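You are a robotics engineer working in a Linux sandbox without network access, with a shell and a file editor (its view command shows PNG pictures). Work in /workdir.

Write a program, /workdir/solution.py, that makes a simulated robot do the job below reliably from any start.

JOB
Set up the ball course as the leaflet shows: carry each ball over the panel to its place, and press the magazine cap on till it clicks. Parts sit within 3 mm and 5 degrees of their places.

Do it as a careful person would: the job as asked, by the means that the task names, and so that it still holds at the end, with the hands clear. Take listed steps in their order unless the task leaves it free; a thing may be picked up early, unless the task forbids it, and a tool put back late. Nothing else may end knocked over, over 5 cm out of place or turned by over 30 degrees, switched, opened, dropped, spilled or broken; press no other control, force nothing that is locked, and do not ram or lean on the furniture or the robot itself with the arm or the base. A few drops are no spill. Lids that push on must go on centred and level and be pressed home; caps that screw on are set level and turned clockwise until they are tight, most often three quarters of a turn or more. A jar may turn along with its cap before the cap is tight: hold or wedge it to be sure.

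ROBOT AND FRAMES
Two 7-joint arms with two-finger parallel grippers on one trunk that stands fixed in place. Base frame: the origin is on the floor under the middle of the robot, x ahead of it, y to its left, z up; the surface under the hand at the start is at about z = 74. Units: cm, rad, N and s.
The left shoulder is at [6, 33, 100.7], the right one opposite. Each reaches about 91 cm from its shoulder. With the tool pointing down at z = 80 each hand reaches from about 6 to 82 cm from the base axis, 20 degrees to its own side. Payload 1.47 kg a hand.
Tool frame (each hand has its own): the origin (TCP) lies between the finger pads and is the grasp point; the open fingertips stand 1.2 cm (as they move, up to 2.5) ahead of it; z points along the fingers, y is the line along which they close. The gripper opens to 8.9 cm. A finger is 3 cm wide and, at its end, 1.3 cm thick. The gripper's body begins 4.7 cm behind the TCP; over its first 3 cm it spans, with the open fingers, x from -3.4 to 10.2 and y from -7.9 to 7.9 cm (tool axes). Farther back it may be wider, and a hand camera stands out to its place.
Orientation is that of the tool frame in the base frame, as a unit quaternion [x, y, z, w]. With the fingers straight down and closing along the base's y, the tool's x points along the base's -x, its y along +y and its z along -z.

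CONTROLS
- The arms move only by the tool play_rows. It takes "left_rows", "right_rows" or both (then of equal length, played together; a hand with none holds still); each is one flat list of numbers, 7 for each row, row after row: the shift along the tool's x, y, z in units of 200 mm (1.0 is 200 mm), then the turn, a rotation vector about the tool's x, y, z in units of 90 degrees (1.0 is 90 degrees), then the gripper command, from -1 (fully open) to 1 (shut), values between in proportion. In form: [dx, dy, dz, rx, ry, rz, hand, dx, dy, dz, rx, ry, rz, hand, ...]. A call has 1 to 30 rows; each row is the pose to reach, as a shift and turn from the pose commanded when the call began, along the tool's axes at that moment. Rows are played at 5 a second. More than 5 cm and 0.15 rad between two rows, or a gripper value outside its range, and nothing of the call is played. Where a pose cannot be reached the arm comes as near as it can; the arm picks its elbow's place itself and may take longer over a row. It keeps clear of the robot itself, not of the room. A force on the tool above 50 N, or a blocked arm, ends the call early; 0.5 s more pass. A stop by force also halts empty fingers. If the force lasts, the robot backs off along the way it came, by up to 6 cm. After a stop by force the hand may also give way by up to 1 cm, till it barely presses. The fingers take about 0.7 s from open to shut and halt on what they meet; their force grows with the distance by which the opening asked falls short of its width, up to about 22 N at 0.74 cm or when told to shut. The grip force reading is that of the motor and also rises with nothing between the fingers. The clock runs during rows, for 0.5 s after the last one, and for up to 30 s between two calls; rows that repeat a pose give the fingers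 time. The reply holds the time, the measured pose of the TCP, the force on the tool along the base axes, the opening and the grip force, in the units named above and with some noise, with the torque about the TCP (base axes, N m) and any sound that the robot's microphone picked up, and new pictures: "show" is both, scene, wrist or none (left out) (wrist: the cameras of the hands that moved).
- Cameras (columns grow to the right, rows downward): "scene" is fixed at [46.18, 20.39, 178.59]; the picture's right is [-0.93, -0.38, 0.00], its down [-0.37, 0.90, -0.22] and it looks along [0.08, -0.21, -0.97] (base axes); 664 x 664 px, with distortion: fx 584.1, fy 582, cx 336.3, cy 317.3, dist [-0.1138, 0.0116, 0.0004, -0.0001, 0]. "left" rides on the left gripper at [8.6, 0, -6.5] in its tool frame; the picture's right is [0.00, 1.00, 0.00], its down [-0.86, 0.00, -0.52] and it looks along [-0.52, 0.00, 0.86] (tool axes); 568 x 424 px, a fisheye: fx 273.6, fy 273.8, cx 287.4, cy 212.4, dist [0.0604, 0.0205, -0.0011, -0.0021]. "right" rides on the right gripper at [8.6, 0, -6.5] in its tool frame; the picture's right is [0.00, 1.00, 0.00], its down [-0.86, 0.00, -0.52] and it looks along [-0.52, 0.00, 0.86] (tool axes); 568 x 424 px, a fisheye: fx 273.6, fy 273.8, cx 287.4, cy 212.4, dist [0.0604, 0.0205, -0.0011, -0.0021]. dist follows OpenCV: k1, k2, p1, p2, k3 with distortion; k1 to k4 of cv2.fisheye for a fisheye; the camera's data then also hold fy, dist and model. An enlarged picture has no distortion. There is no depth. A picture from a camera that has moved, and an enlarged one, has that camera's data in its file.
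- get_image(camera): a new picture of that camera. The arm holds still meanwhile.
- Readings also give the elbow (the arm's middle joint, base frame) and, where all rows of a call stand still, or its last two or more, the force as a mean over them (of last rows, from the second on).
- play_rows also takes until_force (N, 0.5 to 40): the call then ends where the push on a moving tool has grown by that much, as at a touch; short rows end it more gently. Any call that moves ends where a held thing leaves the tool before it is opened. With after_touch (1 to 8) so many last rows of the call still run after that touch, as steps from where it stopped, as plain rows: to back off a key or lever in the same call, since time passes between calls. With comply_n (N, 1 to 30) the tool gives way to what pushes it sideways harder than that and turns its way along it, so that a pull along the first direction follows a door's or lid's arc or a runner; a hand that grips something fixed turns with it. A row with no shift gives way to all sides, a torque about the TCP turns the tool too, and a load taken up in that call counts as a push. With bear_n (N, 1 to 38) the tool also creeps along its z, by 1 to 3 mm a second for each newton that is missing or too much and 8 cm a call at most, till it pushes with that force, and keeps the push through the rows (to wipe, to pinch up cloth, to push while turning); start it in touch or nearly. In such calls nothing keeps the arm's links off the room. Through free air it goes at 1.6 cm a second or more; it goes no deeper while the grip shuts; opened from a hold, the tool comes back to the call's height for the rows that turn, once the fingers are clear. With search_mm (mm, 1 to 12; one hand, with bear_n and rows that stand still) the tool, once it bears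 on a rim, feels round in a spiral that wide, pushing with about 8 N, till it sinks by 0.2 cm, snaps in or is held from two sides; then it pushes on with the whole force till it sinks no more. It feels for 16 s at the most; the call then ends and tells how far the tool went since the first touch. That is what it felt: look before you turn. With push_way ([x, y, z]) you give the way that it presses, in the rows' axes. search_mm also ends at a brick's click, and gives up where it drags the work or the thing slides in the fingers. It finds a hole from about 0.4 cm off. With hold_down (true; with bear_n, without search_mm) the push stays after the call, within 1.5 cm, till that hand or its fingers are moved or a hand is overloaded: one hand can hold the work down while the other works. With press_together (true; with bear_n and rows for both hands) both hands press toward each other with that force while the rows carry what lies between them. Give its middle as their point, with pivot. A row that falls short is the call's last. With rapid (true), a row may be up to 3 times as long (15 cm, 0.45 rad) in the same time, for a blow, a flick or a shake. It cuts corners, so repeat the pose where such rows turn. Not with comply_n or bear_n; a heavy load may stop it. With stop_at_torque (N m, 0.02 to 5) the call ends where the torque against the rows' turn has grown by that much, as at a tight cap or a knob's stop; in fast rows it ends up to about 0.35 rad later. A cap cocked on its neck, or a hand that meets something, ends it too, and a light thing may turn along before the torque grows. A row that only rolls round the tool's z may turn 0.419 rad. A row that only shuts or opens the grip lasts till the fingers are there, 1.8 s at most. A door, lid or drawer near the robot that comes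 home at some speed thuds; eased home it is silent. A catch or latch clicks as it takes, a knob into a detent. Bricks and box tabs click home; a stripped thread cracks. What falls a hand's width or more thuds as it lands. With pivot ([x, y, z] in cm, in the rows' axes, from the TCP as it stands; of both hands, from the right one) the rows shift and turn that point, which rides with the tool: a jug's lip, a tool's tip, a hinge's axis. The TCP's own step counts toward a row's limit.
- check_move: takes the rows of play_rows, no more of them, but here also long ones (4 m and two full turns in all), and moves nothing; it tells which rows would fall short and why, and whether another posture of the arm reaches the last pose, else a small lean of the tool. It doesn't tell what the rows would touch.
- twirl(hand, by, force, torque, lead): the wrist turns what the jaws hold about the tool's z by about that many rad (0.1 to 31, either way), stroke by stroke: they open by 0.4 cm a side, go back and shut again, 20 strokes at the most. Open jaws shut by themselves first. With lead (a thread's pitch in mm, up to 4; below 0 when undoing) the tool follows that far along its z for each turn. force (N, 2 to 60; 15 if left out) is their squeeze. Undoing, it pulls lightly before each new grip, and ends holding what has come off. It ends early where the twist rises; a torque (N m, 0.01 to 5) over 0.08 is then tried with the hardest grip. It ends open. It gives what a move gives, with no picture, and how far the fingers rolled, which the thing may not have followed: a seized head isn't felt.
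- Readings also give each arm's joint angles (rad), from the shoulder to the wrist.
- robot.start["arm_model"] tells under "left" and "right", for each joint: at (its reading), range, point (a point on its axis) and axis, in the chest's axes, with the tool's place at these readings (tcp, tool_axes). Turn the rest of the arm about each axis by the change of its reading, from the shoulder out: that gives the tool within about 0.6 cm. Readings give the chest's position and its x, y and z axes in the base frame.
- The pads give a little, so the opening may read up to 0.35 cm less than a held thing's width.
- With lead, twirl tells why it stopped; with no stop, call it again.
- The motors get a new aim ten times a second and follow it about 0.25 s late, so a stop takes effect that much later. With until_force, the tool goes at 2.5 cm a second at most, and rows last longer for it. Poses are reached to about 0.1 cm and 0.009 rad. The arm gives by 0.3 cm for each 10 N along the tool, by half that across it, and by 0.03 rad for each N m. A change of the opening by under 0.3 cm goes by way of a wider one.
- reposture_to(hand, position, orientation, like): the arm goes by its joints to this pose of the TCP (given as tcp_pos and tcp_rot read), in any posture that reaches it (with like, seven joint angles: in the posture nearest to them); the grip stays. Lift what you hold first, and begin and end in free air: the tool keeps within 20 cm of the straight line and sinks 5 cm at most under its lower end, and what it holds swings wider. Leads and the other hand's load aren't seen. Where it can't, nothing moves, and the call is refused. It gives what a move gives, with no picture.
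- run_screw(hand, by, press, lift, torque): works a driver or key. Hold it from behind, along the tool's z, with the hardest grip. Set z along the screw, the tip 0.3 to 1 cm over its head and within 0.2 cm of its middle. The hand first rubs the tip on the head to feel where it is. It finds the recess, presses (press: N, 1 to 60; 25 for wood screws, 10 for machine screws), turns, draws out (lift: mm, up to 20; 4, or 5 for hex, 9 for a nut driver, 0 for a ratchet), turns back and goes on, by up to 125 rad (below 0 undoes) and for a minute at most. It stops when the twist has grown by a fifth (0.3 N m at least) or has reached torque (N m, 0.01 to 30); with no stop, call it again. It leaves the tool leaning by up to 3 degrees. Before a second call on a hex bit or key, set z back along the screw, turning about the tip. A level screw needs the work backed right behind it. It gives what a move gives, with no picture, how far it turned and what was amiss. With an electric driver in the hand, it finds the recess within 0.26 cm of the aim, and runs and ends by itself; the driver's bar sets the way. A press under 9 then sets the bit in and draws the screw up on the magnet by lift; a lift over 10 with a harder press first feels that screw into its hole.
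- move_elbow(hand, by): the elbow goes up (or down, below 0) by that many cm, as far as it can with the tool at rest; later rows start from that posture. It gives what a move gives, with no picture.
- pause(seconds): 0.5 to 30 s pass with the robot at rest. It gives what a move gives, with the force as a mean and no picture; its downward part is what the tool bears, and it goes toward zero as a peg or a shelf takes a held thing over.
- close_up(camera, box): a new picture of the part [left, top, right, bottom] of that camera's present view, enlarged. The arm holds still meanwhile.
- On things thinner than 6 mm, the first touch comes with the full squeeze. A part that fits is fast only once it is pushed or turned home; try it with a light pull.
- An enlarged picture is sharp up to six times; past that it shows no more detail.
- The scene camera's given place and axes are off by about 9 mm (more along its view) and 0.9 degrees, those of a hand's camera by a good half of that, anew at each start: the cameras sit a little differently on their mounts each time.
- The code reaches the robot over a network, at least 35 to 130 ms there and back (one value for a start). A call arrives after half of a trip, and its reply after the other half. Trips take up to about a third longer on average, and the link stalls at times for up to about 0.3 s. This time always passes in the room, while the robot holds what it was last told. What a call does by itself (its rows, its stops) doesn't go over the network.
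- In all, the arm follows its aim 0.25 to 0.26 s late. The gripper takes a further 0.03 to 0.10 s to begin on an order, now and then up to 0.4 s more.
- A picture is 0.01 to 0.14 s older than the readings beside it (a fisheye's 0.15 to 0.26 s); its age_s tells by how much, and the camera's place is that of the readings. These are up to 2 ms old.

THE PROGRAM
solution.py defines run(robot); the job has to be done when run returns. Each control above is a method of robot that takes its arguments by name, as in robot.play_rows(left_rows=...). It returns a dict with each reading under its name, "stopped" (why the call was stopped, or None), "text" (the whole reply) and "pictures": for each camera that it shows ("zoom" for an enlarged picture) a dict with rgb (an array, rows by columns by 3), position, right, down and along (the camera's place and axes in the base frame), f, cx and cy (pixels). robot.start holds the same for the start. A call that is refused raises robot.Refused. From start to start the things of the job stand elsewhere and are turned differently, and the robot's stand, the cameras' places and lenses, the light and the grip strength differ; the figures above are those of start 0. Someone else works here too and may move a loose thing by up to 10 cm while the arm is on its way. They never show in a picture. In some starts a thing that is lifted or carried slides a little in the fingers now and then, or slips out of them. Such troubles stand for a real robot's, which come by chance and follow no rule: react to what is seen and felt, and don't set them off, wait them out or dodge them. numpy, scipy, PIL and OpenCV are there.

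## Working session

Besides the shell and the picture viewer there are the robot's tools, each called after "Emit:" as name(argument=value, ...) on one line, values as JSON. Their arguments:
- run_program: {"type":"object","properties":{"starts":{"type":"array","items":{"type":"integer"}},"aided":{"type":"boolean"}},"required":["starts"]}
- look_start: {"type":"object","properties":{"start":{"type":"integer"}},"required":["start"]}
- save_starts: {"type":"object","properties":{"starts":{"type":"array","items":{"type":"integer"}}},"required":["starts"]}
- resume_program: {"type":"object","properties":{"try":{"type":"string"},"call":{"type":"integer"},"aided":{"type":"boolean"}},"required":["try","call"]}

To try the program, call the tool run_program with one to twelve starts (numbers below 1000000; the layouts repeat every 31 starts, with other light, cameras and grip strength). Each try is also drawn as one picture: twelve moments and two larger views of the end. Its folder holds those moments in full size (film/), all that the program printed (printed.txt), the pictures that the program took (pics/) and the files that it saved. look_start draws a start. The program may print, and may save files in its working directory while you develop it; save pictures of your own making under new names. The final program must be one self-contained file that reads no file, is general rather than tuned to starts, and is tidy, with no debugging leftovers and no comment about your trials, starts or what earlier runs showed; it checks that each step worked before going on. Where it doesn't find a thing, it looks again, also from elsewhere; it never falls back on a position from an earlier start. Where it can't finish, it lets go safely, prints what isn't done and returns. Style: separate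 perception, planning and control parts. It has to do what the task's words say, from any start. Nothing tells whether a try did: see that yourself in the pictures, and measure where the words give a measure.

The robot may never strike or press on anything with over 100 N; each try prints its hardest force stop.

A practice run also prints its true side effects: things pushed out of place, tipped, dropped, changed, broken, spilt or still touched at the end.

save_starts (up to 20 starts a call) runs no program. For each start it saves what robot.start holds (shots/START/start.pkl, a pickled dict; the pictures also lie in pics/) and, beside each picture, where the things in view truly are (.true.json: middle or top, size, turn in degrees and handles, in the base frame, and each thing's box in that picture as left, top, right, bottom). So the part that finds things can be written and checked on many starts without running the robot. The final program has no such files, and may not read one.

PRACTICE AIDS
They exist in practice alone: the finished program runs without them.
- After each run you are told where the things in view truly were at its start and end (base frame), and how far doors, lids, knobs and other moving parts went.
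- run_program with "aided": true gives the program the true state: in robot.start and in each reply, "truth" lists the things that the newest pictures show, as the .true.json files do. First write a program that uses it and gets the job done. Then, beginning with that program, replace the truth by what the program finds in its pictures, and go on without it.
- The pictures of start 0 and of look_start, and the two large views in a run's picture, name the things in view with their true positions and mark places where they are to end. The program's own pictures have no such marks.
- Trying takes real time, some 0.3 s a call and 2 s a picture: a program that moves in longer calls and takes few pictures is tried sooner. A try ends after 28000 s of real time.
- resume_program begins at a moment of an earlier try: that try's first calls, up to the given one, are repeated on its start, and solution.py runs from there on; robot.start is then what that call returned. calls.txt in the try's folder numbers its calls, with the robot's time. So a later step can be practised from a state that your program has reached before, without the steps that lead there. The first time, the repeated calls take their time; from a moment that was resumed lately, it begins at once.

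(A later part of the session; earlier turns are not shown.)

```bash
cd /workdir; grep -vE "^\s*[0-9]+ +[0-9]+ +ex (tall|short|hurdle|.*ball|.*rack|leaflet|binder)" runs/029_start108/dev.log | cut -c1-190 | sed -n 1,110p
```

```text
 22  23    ex tube 9v 0.06 0.03 [ 0.1 -1.1 -0. ] [-0.  0. -0.] at [65.53 16.41 77.59] TERR [-139.7  113.1   35.9] t0
 22  23    ex tube 9v 0.69 0.83 [-0.1 -3.7  0. ] [-0. -0. -0.] at [79.51  5.14 74.  ] TERR [0.1 0.4 0. ] t0
 22  23    ex tube 9v 0.70 0.81 [ 0.  -0.1  0.7] [-1. -5.  0.] at [79.51  5.14 74.07] TERR [-0.2  0.4  0.7] t0
 22  23    ex cap 9v 0.14 -0.03 [-2.  -0.3 -0. ] [-0. -0.  0.] at [79.3   5.11 85.4 ] TERR [ 185.  -263.9  114. ] t0
 22  23    ex cap 9v 0.76 1.00 [ 4.  -0.1 -0. ] [-0. -0. -0.] at [60.92 31.5  74.  ] TERR [ 1.2  0.  -0. ] t0
 22  23    ex cap 9v 0.79 1.00 [ 0.4 -0.6  0.5] [-62. -52.   1.] at [60.96 31.45 74.05] TERR [1.1 0.  0.4] t0
 22  23 PLAN tube left 1.6 gap 2.00 [ 79.   5.  85. -20.  30.   0.] [ 65.  17.  89. -20.  30.  -0.]
 28  56    ex tube 1v 0.43 -0.00 [-0.4  0.1  0. ] [-0. -0. -0.] at [79.47  5.16 74.  ] TERR [-0.4  0.6  0. ] t0
 28  56    ex tube 1v 0.43 -0.00 [ -0.5 -24.9   0. ] [-0. -0.  0.] at [79.46  5.16 74.  ] TERR [-0.4  0.6  0. ] t0
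 28  56    ex tube 1v 0.43 -0.00 [24.5 -9.9  0. ] [-0. -0.  0.] at [79.46  5.16 74.  ] TERR [-0.4  0.6  0. ] t0
 28  56    ex tube 1v 0.44 -0.00 [14.6 15.1  0. ] [-0. -0. -0.] at [79.46  5.16 74.  ] TERR [-0.4  0.6  0. ] t0
 28  56    ex tube 1v 0.15 -0.07 [-16.5  17.   -0. ] [-0.  0.  0.] at [71.86 -3.16 74.  ] TERR [-76.4 -82.6  -0. ] t0
 28  56    ex tube 1v 0.43 -0.00 [-20.5  10.1   0. ] [-0. -0. -0.] at [79.46  5.16 74.  ] TERR [-0.4  0.6  0. ] t0
 28  56    ex tube 1v 0.44 0.29 [84.5  1.4  0. ] [   0.    0. 2965.] at [74.96 -7.78 79.34] TERR [-106.4 -128.7   -7.6] t0
 28  56    ex tube 1v 0.28 0.44 [-11.3  26.2  -0. ] [  -0.    0. -413.] at [ 92.82 -13.25  76.34] TERR [ 167.  -132.7  -37.6] t0
 28  56    ex tube 1v 0.38 0.26 [111.8  -0.   -0. ] [   0.   -0. 3140.] at [73.59 -9.86 79.34] TERR [-120.1 -149.5   -7.6] t0
 28  56    ex tube 1v 0.38 0.26 [111.8  -0.   -0. ] [   0.   -0. 3140.] at [73.59 -9.86 79.34] TERR [-120.1 -149.5   -7.6] t0
 28  56    ex tube 1v 0.42 0.29 [-65.2  41.3  30. ] [   0.   -0. 1242.] at [72.72  8.86 79.34] TERR [-66.5 -23.4  -7.6] t0
 30  59    ex tube 1vz 0.72 0.24 [-1.  -0.   0.6] [-4.  3.  0.] at [79.41  5.14 74.06] TERR [-0.7  0.6  0.6] t0
 35  67    ex tube 1vz 0.66 0.62 [ 0.6  0.4 -0.2] [ 2. -2.  0.] at [79.45  5.16 77.02] TERR [-0.5  0.6  0.2] t0
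 35  67    ex tube 1vz 0.67 0.62 [ 0.6  0.4 -0.2] [ 2. -2.  0.] at [79.45  5.16 77.02] TERR [-0.5  0.6  0.2] t0
 35  67   grip [-5.3  -0.    9.79] [0.3 0.  0.3] [-0.  1.  0.] open 4.70
 38  75   watch right [66. -7. 93. 90. 71. -0.]
 40  75    ex tube 2vz 0.55 0.67 [0.8 0.1 0.3] [-5. -9.  0.] at [65.59 16.67 82.64] TERR [0.5 0.1 0.4] t0
 40  75    ex tube 2vz 0.55 0.67 [0.8 0.1 0.3] [-5. -9.  0.] at [65.59 16.67 82.64] TERR [0.5 0.1 0.4] t0
 40  75    ex tube 2vz 0.36 0.50 [ 13.8  -5.5 -35. ] [-21. -40.  -0.] at [65.76 16.52 81.18] TERR [  0.3  -0.4 -14.3] t0
 40  75   grip [-5.22  0.    9.79] [0.8 0.  0.1] [ 0. 10. -0.] open 4.70
 45  84   over [-0.3 -0.4  4.7] F [ 0.6  0.5 -0.3]
 46  86    call play_rows None stopped in row 8 (left hand): the force on the tool changed by as much as was asked; the c
 48  86    ex tube 2vz 0.46 0.69 [-0.6  0.9 -0.5] [ 7.  8. -0.] at [65.54 16.56 77.65] TERR [-0.3  0.5  0.5] t0
 48  86    ex tube 2vz 0.53 0.76 [ 1.1 -0.2 -1.8] [-3. -9.  0.] at [65.71 16.44 77.52] TERR [ 0.4 -0.  -0.8] t0
 48  86    ex tube 2vz 0.24 0.38 [12.  -4.5 -2.7] [-4. -5.  0.] at [65.68 16.44 79.51] TERR [ 0.4  0.  19.1] t0
 48  86   grip [-5.32 -0.    9.79] [-1. -0.  0.] [  0. -10.  -0.] open 4.70
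 52  92    ex tube 2vz 0.67 0.72 [ 0.1  0.5 -0.9] [ 2. -4. -0.] at [65.52 16.55 77.56] TERR [-0.6  0.6 -0.4] t0
 52  92 PLAN cap left 0.5 gap 1.90 [61. 32. 77. -0.  0. -0.] [ 66.  17.  91. -11.  -0.  -0.]
 59  98    ex cap 1v 0.66 1.00 [-0.4 -0.1 -0. ] [ 0. -0. -0.] at [60.88 31.5  74.  ] TERR [ 0.8 -0.  -0. ] t0
 61 104    ex cap 1vz 0.00 -0.17 [-5.6  2.4  0. ] [0. 0. 0.] at [60.32 31.74 74.  ] TERR [55.2 -9.6 -0. ] t0
 62 104    ex cap 1v 0.00 -0.16 [-3.2 -4.8  0. ] [0. 0. 0.] at [60.55 31.01 74.  ] TERR [ 57.5 -16.9  -0. ] t0
 62 104 PLAN cap left 0.5 gap 1.90 [61. 31. 77. -0.  0. -0.] [ 66.  17.  91. -11.  -0.  -0.]
 68 107    ex cap 1v 0.00 -0.13 [ 4.4 -2.2  0. ] [0. 0. 0.] at [61.32 31.28 74.  ] TERR [ 65.2 -14.2  -0. ] t0
 68 107    ex cap 1v 0.82 0.98 [-6.1  2.1 -0. ] [ 0. -0. -0.] at [54.77 32.7  74.  ] TERR [-0.3  0.  -0. ] t0
 68 107 MOVED [cap]
 68 107 PLAN cap left 0.6 gap 1.90 [55. 33. 77. -0.  0.  0.] [ 66.  17.  91. -11.  -0.  -0.]
 74 109    ex cap 1v 0.65 1.00 [ 0.1 -0.2 -0. ] [ 0.  0. -0.] at [54.78 32.68 74.  ] TERR [-0.2 -0.2 -0. ] t0
 76 116    ex cap 1vz 0.81 0.80 [-0.4 -0.1  0.2] [-1. -2. -0.] at [54.74 32.67 74.02] TERR [-0.7 -0.3  0.2] t0
 80 121    ex cap 1vz 0.96 0.73 [-0.1  0.2 -0.5] [-6. 14. -0.] at [54.78 32.63 76.94] TERR [-0.1  0.4  0.4] t0
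 80 121    ex cap 1vz 0.96 0.73 [-0.1  0.2 -0.5] [-6. 14. -0.] at [54.78 32.63 76.94] TERR [-0.1  0.4  0.4] t0
 80 121   grip [-0.06 -0.    2.71] [-0.1 -0.   0.5] [ -0. -14.   0.] open 5.49
 81 126 >> DROP cap
 82 127    call play_rows thud 
 82 127 >> Setback: laid down.
101 150    ex tube 9v 0.51 0.55 [0.4 0.1 0. ] [-0.  0.  0.] at [65.56 16.56 77.56] TERR [-0.2  0.6 -0.4] t0
101 150    ex cap 9v 0.09 -0.05 [-0.5  0.2 -0. ] [ 0. -0. -0.] at [65.5  16.58 88.96] TERR [ -38.  -165.2  149.6] t180
101 150    ex cap 9v 0.78 0.84 [-0.6 -2.8  0. ] [-0.  0. -0.] at [69.46 33.24 74.  ] TERR [1.6 1.4 0. ] t180
101 150    ex cap 9v 0.77 0.84 [-0.6 -0.9  1.4] [-37.  13.   0.] at [69.4  33.15 74.14] TERR [1.1 0.8 1.4] t180
101 150 >> LANDED cap ([69.3, 33.1, 74.9], 180) found (array([69.5, 33.2, 74.9]), 0)
101 150 PLAN cap left 0.5 gap 1.91 [69. 33. 77. -0. -0. -0.] [ 66.  17.  91. -11.  -0.  -0.]
107 169    ex cap 1v 0.68 0.98 [-1.5 -0.9 -0. ] [ 0.  0. -0.] at [69.31 33.15 74.  ] TERR [0.1 0.5 0. ] t180
109 175    ex cap 1vz 0.93 0.93 [-0.1 -0.1  0.7] [-4.  8. -0.] at [69.3  33.14 74.08] TERR [0.1 0.5 0.8] t180
109 175 >> Setback: the cap lies the other way round.
128 199    ex tube 9v 0.44 0.39 [-0.   0.2  0. ] [-0. -0.  0.] at [65.52 16.57 77.56] TERR [-0.6  0.8 -0.4] t0
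128 199    ex cap 9v 0.86 0.87 [0.6 0.3 0. ] [-0. -0.  0.] at [69.38 33.18 75.88] TERR [0.7 0.8 0.8] t180
128 199    ex cap 9v 0.87 0.86 [-0.6 -0.2  0.6] [-16. -57.  -0.] at [69.32 33.17 75.94] TERR [0.6 0.5 1.4] t180
128 199 >> TWO HANDS
128 199 PLAN cap left 0.0 gap 2.00 [69. 33. 77. 20. -1. -0.] [ 46.   0. 111. -40.   0.   0.]
128 199 PLAN cap NONE
128 199 PLAN cap left 0.0 gap 2.00 [69. 33. 77. 20. -1. -0.] [ 46.   0. 111. -40.   0.   0.]
134 212    ex cap 1v 0.75 0.80 [ 0.   0.2 -0. ] [ 0. -0. -0.] at [69.38 33.2  75.88] TERR [0.7 0.9 0.8] t180
136 218    ex cap 1vz 0.96 0.99 [-0.6 -0.2 -0.2] [-2. -1.  0.] at [69.32 33.18 75.86] TERR [0.1 0.7 0.6] t180
141 225    ex cap 1vz 0.96 0.90 [0.  0.2 0.2] [ 4. -5. -0.] at [69.22 33.19 78.87] TERR [ 0.2 -0.1  0.7] t180
141 225    ex cap 1vz 0.96 0.90 [0.  0.2 0.2] [ 4. -5. -0.] at [69.22 33.19 78.87] TERR [ 0.2 -0.1  0.7] t180
141 225   grip [0.01 0.   0.72] [ 0.1  0.  -0.2] [0. 6. 0.] open 5.47
146 242    ex cap 1vz 0.89 0.56 [ 0.4  0.3 -0.3] [ 1. -0.  4.] at [ 46.06   0.08 110.59] TERR [ 0.7  0.8 -0.2] t90
146 242    ex cap 1vz 0.89 0.56 [ 0.4  0.3 -0.3] [ 1. -0.  4.] at [ 46.06   0.08 110.59] TERR [ 0.7  0.8 -0.2] t90
146 242   grip [0.02 0.   0.69] [ 0.1 -0.  -0.2] [0. 2. 0.] open 5.47
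152 260    TRUE slide cap [-6.2  0.2  3.9] tilt 90 at [46.0, -0.9, 110.6] open 5.5
156 276   watch left [ 60.  38.  98. -75.  61.   0.]
158 276    ex cap 2vz 0.80 0.69 [-0.3 -0.8  0.7] [-18.   8.  -0.] at [65.48 16.49 92.77] TERR [-0.1 -1.  -0.3] t0
158 276    ex cap 2vz 0.90 0.69 [-0.5 -0.4  1.4] [-38.  55.   0.] at [65.46 16.53 92.83] TERR [ 0.1 -0.4  0.3] t0
158 276   grip [-1.12 -0.    2.78] [-0.2 -0.  -1. ] [ -0. -17.   0.] open 5.50
162 281   over [-0.3 -0.4 11.5] F [-0.4  0.1  0.9]
163 286    call play_rows snap 
163 286    TRUE slide cap [ 1.  -0.2 -1.5] tilt 2 at [65.8, 16.8, 89.9] open 5.5
165 286    ex cap 2vz 0.80 0.74 [-0.7 -0.4  2.7] [-45. 100.   2.] at [65.7  16.74 89.08] TERR [-0.1 -0.3  0.7] t2
165 286    ex cap 2vz 0.80 0.74 [-0.8 -0.6  2.5] [-48. 113.  -1.] at [65.7  16.71 89.06] TERR [-0.1 -0.5  0.6] t2
165 286   grip [-1.05 -0.    2.51] [ 0.8  0.  -2.7] [   2. -106.   -2.] open 5.50
165 286   over [1.6 1.7 1.2] F [-2.6 -1.1 14.7]
168 289    ex cap 2vz 0.82 0.71 [-0.2 -0.  -0.1] [33. -3. -3.] at [65.64 16.59 90.28] TERR [ 0.1  0.2 -0.2] t1
168 289    ex cap 2vz 0.76 0.70 [ 0.1 -0.2 -0.3] [ 55. -62.  -0.] at [65.66 16.58 90.25] TERR [-0.1 -0.1 -0.5] t1
168 289   grip [-1.06 -0.    2.51] [-0.2 -0.  -0. ] [-0. 23.  0.] open 5.50
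171 292    ex cap 2vz 0.84 0.67 [0.2 0.3 0.2] [23. -3. -0.] at [65.49 16.51 92.85] TERR [-0.1 -0.1  0.5] t4
171 292    ex cap 2vz 0.84 0.67 [0.2 0.3 0.2] [23. -3. -0.] at [65.49 16.51 92.85] TERR [-0.1 -0.1  0.5] t4
171 292   grip [-1.02  0.    2.51] [0.4 0.  0. ] [-0. 17.  0.] open 5.50
174 297    TRUE slide cap [ 5.2 -0.3 -9.9] tilt 4 at [65.4, 16.5, 92.0] open 5.46
174 297   over [-0.3 -0.1 11.2] F [-1.3 -1.3 17.6]
175 302    TRUE slide cap [ 15.9   0.2 -32.2] tilt 7 at [64.8, 16.0, 91.9] open 5.49
177 302    ex cap 2vz 0.09 0.23 [ 0.2 -0.6  0.3] [ 40. -43.   0.] at [65.35 16.35 86.46] TERR [  5.1   3.1 -45.4] t7
177 302    ex cap 2vz 0.15 0.23 [-4.9 -3.5 -3.9] [ 76. -89.   0.] at [64.84 16.06 86.04] TERR [ -0.5  -0.1 -49.7] t7
177 302    ex cap 2vz 0.31 0.66 [ 4.1  2.6 16.3] [-28.  39.  -0.] at [64.66 15.79 90.03] TERR [-1.1 -1.9 -9.7] t7
177 302 >> Setback: the cap does not show between the fingers.
177 302   over [ -2.3  -1.6 -25.3] F [-1.7 -0.2 11.4]
197 330    ex cap 9v 0.01 -0.17 [16.6  1.7  0. ] [-0. -0. -0.] at [67.21 16.74 88.96] TERR [48.1 21.4 -9.4] t18
197 330    ex tube 9v 0.11 0.18 [-0.  -0.4  0. ] [-0. -0.  0.] at [65.52 16.5  77.56] TERR [ 14.3   9.1 -12.4] t18
197 330    ex tube 9v 0.10 0.08 [-25.9  -7.8  -0. ] [ 0. -0. -0.] at [62.93 15.77 77.56] TERR [-11.5   1.8 -12.4] t18
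197 330    ex tube 9v 0.12 0.19 [ 0.1  0.2 -0. ] [-0. -0.  0.] at [65.53 16.53 77.59] TERR [ 14.3   9.4 -12.1] t18
197 330    ex tube 9v 0.08 0.17 [-23.5 -10.6  -0. ] [ 0.  0. -0.] at [67.67  3.96 77.  ] TERR [  35.7 -116.4  -18. ] t18
197 330    ex tube 9v 0.07 0.33 [-22.7  17.8   0. ] [ 0. -0. -0.] at [66.74 15.8  77.  ] TERR [ 26.4   2.  -18. ] t18
197 330    ex tube 9v 0.08 0.14 [17.6 -4.8 -0. ] [-0.  0.  0.] at [61.78  6.04 77.  ] TERR [-23.2 -95.6 -18. ] t18
197 330    ex tube 9v 0.08 0.04 [-18.9 -20.    0. ] [-0.  0. -0.] at [69.13 -5.98 77.  ] TERR [  50.3 -215.8  -18. ] t18
197 330    ex tube 9v 0.10 0.22 [ 22.7 -10.4  -0. ] [ 0. -0.  0.] at [62.79 11.97 77.  ] TERR [-13.1 -36.3 -18. ] t18
```

View /workdir/runs/029_start108/film.png

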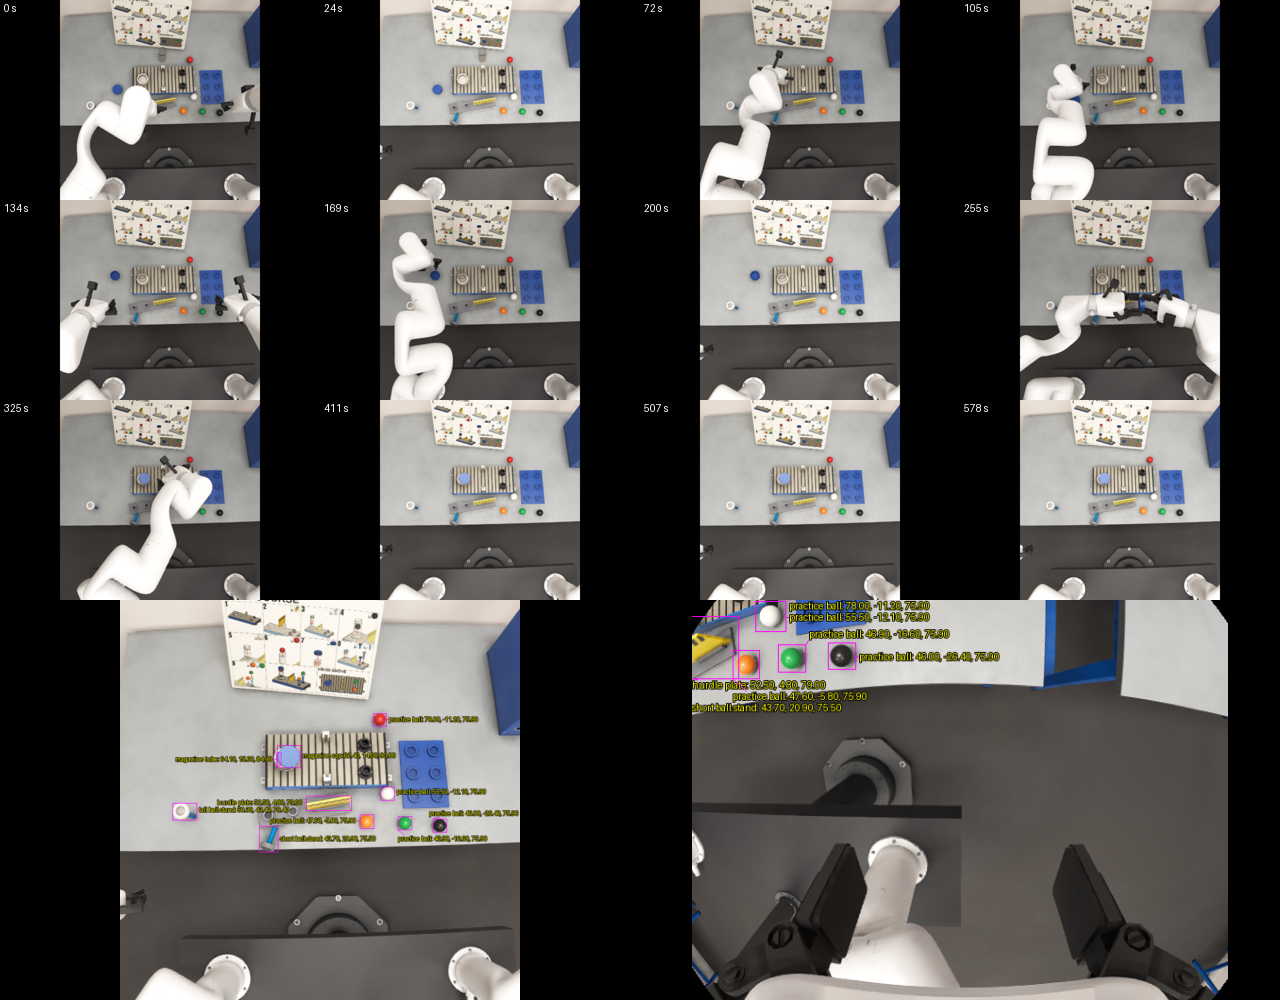

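```bash
cd /workdir; grep -E ">>|PLAN|CLEAR|TRUE slide|blocked|call|CANNOT|grip|over" runs/029_start141/dev.log | cut -c1-190; cat src/e_kin.py
```

```text
 22  22 PLAN tube left 0.0 gap 2.00 [61. 39. 85. 10.  0.  0.] [ 46.  27.  89. -10.   0.  -0.]
 35  58   grip [-0.01 -0.   11.14] [ 0.6 -0.  -0. ] [-0.  1.  0.] open 4.71
 40  66   grip [-0.04 -0.   11.16] [-0.3  0.   0.2] [-0. -1.  0.] open 4.71
 46  75   over [ 0.1 -0.   4.6] F [ 0.2 -0.6 -0.5]
 47  77    call play_rows None stopped in row 7 (left hand): the force on the tool changed by as much as was asked; the c
 49  77   grip [-0.15  0.   11.17] [-1.1  0.   0.1] [  0. -11.  -0.] open 4.71
 53  81 PLAN cap left 0.5 gap 1.90 [49. 46. 77. 20. -0. -0.] [ 45.  27.  92. -10.   0.  -0.]
 66  98   grip [-0.03  0.    2.69] [-0.4  0.   0.5] [-0. -6. -0.] open 5.48
 67 103 >> DROP cap
 68 104    call play_rows thud 
 68 104 >> Setback: laid down.
 87 126 >> LANDED cap ([68.7, 53.1, 74.9], 180) found (array([68.9, 53.4, 74.9]), 0)
 87 126 PLAN cap left 0.5 gap 1.91 [69. 53. 77. 20. -0. -0.] [ 45.  27.  92. -10.   0.  -0.]
 95 144 >> Setback: the cap lies the other way round.
114 167 >> TWO HANDS
114 167 PLAN cap left 0.0 gap 2.00 [69. 53. 77. 30. -0. -0.] [ 46.   0. 111. -40.   0.   0.]
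114 167 PLAN cap NONE
114 167 PLAN cap left 0.0 gap 2.00 [69. 53. 77. 30. -0. -0.] [ 46.   0. 111. -40.   0.   0.]
126 191   grip [-0.05 -0.    0.75] [-0.2  0.   0.4] [-0. -2. -0.] open 5.50
131 210   grip [-0.05 -0.    0.7 ] [ 0.   0.  -0.5] [-0. -2.  0.] open 5.50
137 227    TRUE slide cap [-3.2  0.3  2.3] tilt 89 at [45.9, -0.9, 110.6] open 5.47
140 237 >> Setback: the arm fell short of a pose.
145 246   grip [-0.51 -0.    2.73] [-0.1  0.  -0.5] [-0. -4.  0.] open 5.47
148 250   over [ 0.3  0.  12.6] F [ 0.1  0.1 -0.8]
149 255    call play_rows snap 
151 255   grip [-0.56 -0.    2.68] [-0.6 -0.  -0.4] [  0. -48.  -0.] open 5.44
176 307    call play_rows None stopped in row 19 (left hand): the force on the tool changed by as much as was asked; the 
196 330 >> The ball course is set up.
196 330 >> real 361 cpu 86

# ======================================================================================
# Planning
# ======================================================================================

SHOULDERS = {"left": np.array([6, 33, 100.7]), "right": np.array([6, -33, 100.7])}
SIDES = {"left": 1, "right": -1}
DOWNWARD = np.diag([1.0, -1.0, -1.0])
WRIST_BACK, WRIST_OFFSET, ARM_SPAN = 24.7, 7.6, 63.5
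MOST_TWIST = 125
MOST_COST = 30.0


def other(side):
    return "left" if side == "right" else "right"


def stance(position, yaw, tilt=0.0, roll=0.0):
    """A tool pose. The camera is on the yaw side; with tilt the fingers point that way, raising the camera."""
    return Pose(position, turn(Z, yaw) @ turn(X, roll) @ turn(Y, -tilt) @ DOWNWARD)


def stance_of(side, pose, twist=0.0):
    """Position, yaw, tilt and roll of a tool pose, with the yaw nearest to the given twist of the wrist."""
    yaw, roll, pitch = Rotation.from_matrix(pose.R @ DOWNWARD).as_euler("ZXY", degrees=True)
    about = azimuth(pose.p - SHOULDERS[side]) + twist
    return np.r_[pose.p, about + wrap(yaw - about), -pitch, roll]


def wrist_of(side, position, axis):
    """Where the forearm ends when the arm is stretched toward a tool at this position with this z axis."""
    hub = position - WRIST_BACK * axis
    inward = SHOULDERS[side] - hub
    return hub + WRIST_OFFSET * unit(inward - (inward * axis).sum(-1, keepdims=True) * axis)


def reach_left(side, position, axis):
    """How many cm the arm has to spare there."""
    distance = np.linalg.norm(wrist_of(side, position, axis) - SHOULDERS[side], axis=-1)
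    return np.minimum(ARM_SPAN - distance, distance - 13)


def drawn_in(side, pose):
    """The pose, brought toward the shoulder as far as it takes to reach it."""
    inward = unit((SHOULDERS[side] - pose.p) * [1, 1, 0])
    for _ in range(40):
        if reach_left(side, pose.p, pose.axis) > 1:
            break
        pose = pose.shifted(inward)
    return pose


def leaned(side, pose):
    """The pose, leaned away from the shoulder as far as it takes to reach it."""
    lean = turn(unit(np.cross(pose.p - SHOULDERS[side], Z)), 1)
    for _ in range(30):
        if reach_left(side, pose.p, pose.axis) > 0.5:
            break
        pose = Pose(pose.p, lean @ pose.R)
    return drawn_in(side, pose) if reach_left(side, pose.p, pose.axis) < 0 else pose


def viewpoint(target, yaw, tilt, distance):
    """The tool pose from which the hand's camera faces the target."""
    camera = stance((0, 0, 0), yaw, tilt) @ CAMERA_MOUNT
    return stance(target - distance * camera.axis - camera.p, yaw, tilt)


def parking(side):
    return stance((30, 46 * SIDES[side], 110), 0, 10)


def sweep(corners, step, swing):
    """Poses through a list of stances, at most `step` cm and `swing` degrees apart, slowing down at each."""
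    stances = []
    for a, b in zip(corners, corners[1:]):
        effort = max(np.linalg.norm(b[:3] - a[:3]) / step, abs(b[3:] - a[3:]).sum() / swing)
        if effort > 0.5:
            pace = np.r_[0.5, np.ones(int(np.ceil(effort)) - 1), 0.5]
            stances += [a + share * (b - a) for share in np.cumsum(pace) / pace.sum()]
        elif effort > 0.02:
            stances.append(b)
    return [stance(s[:3], *s[3:]) for s in stances or corners[-1:]]
```

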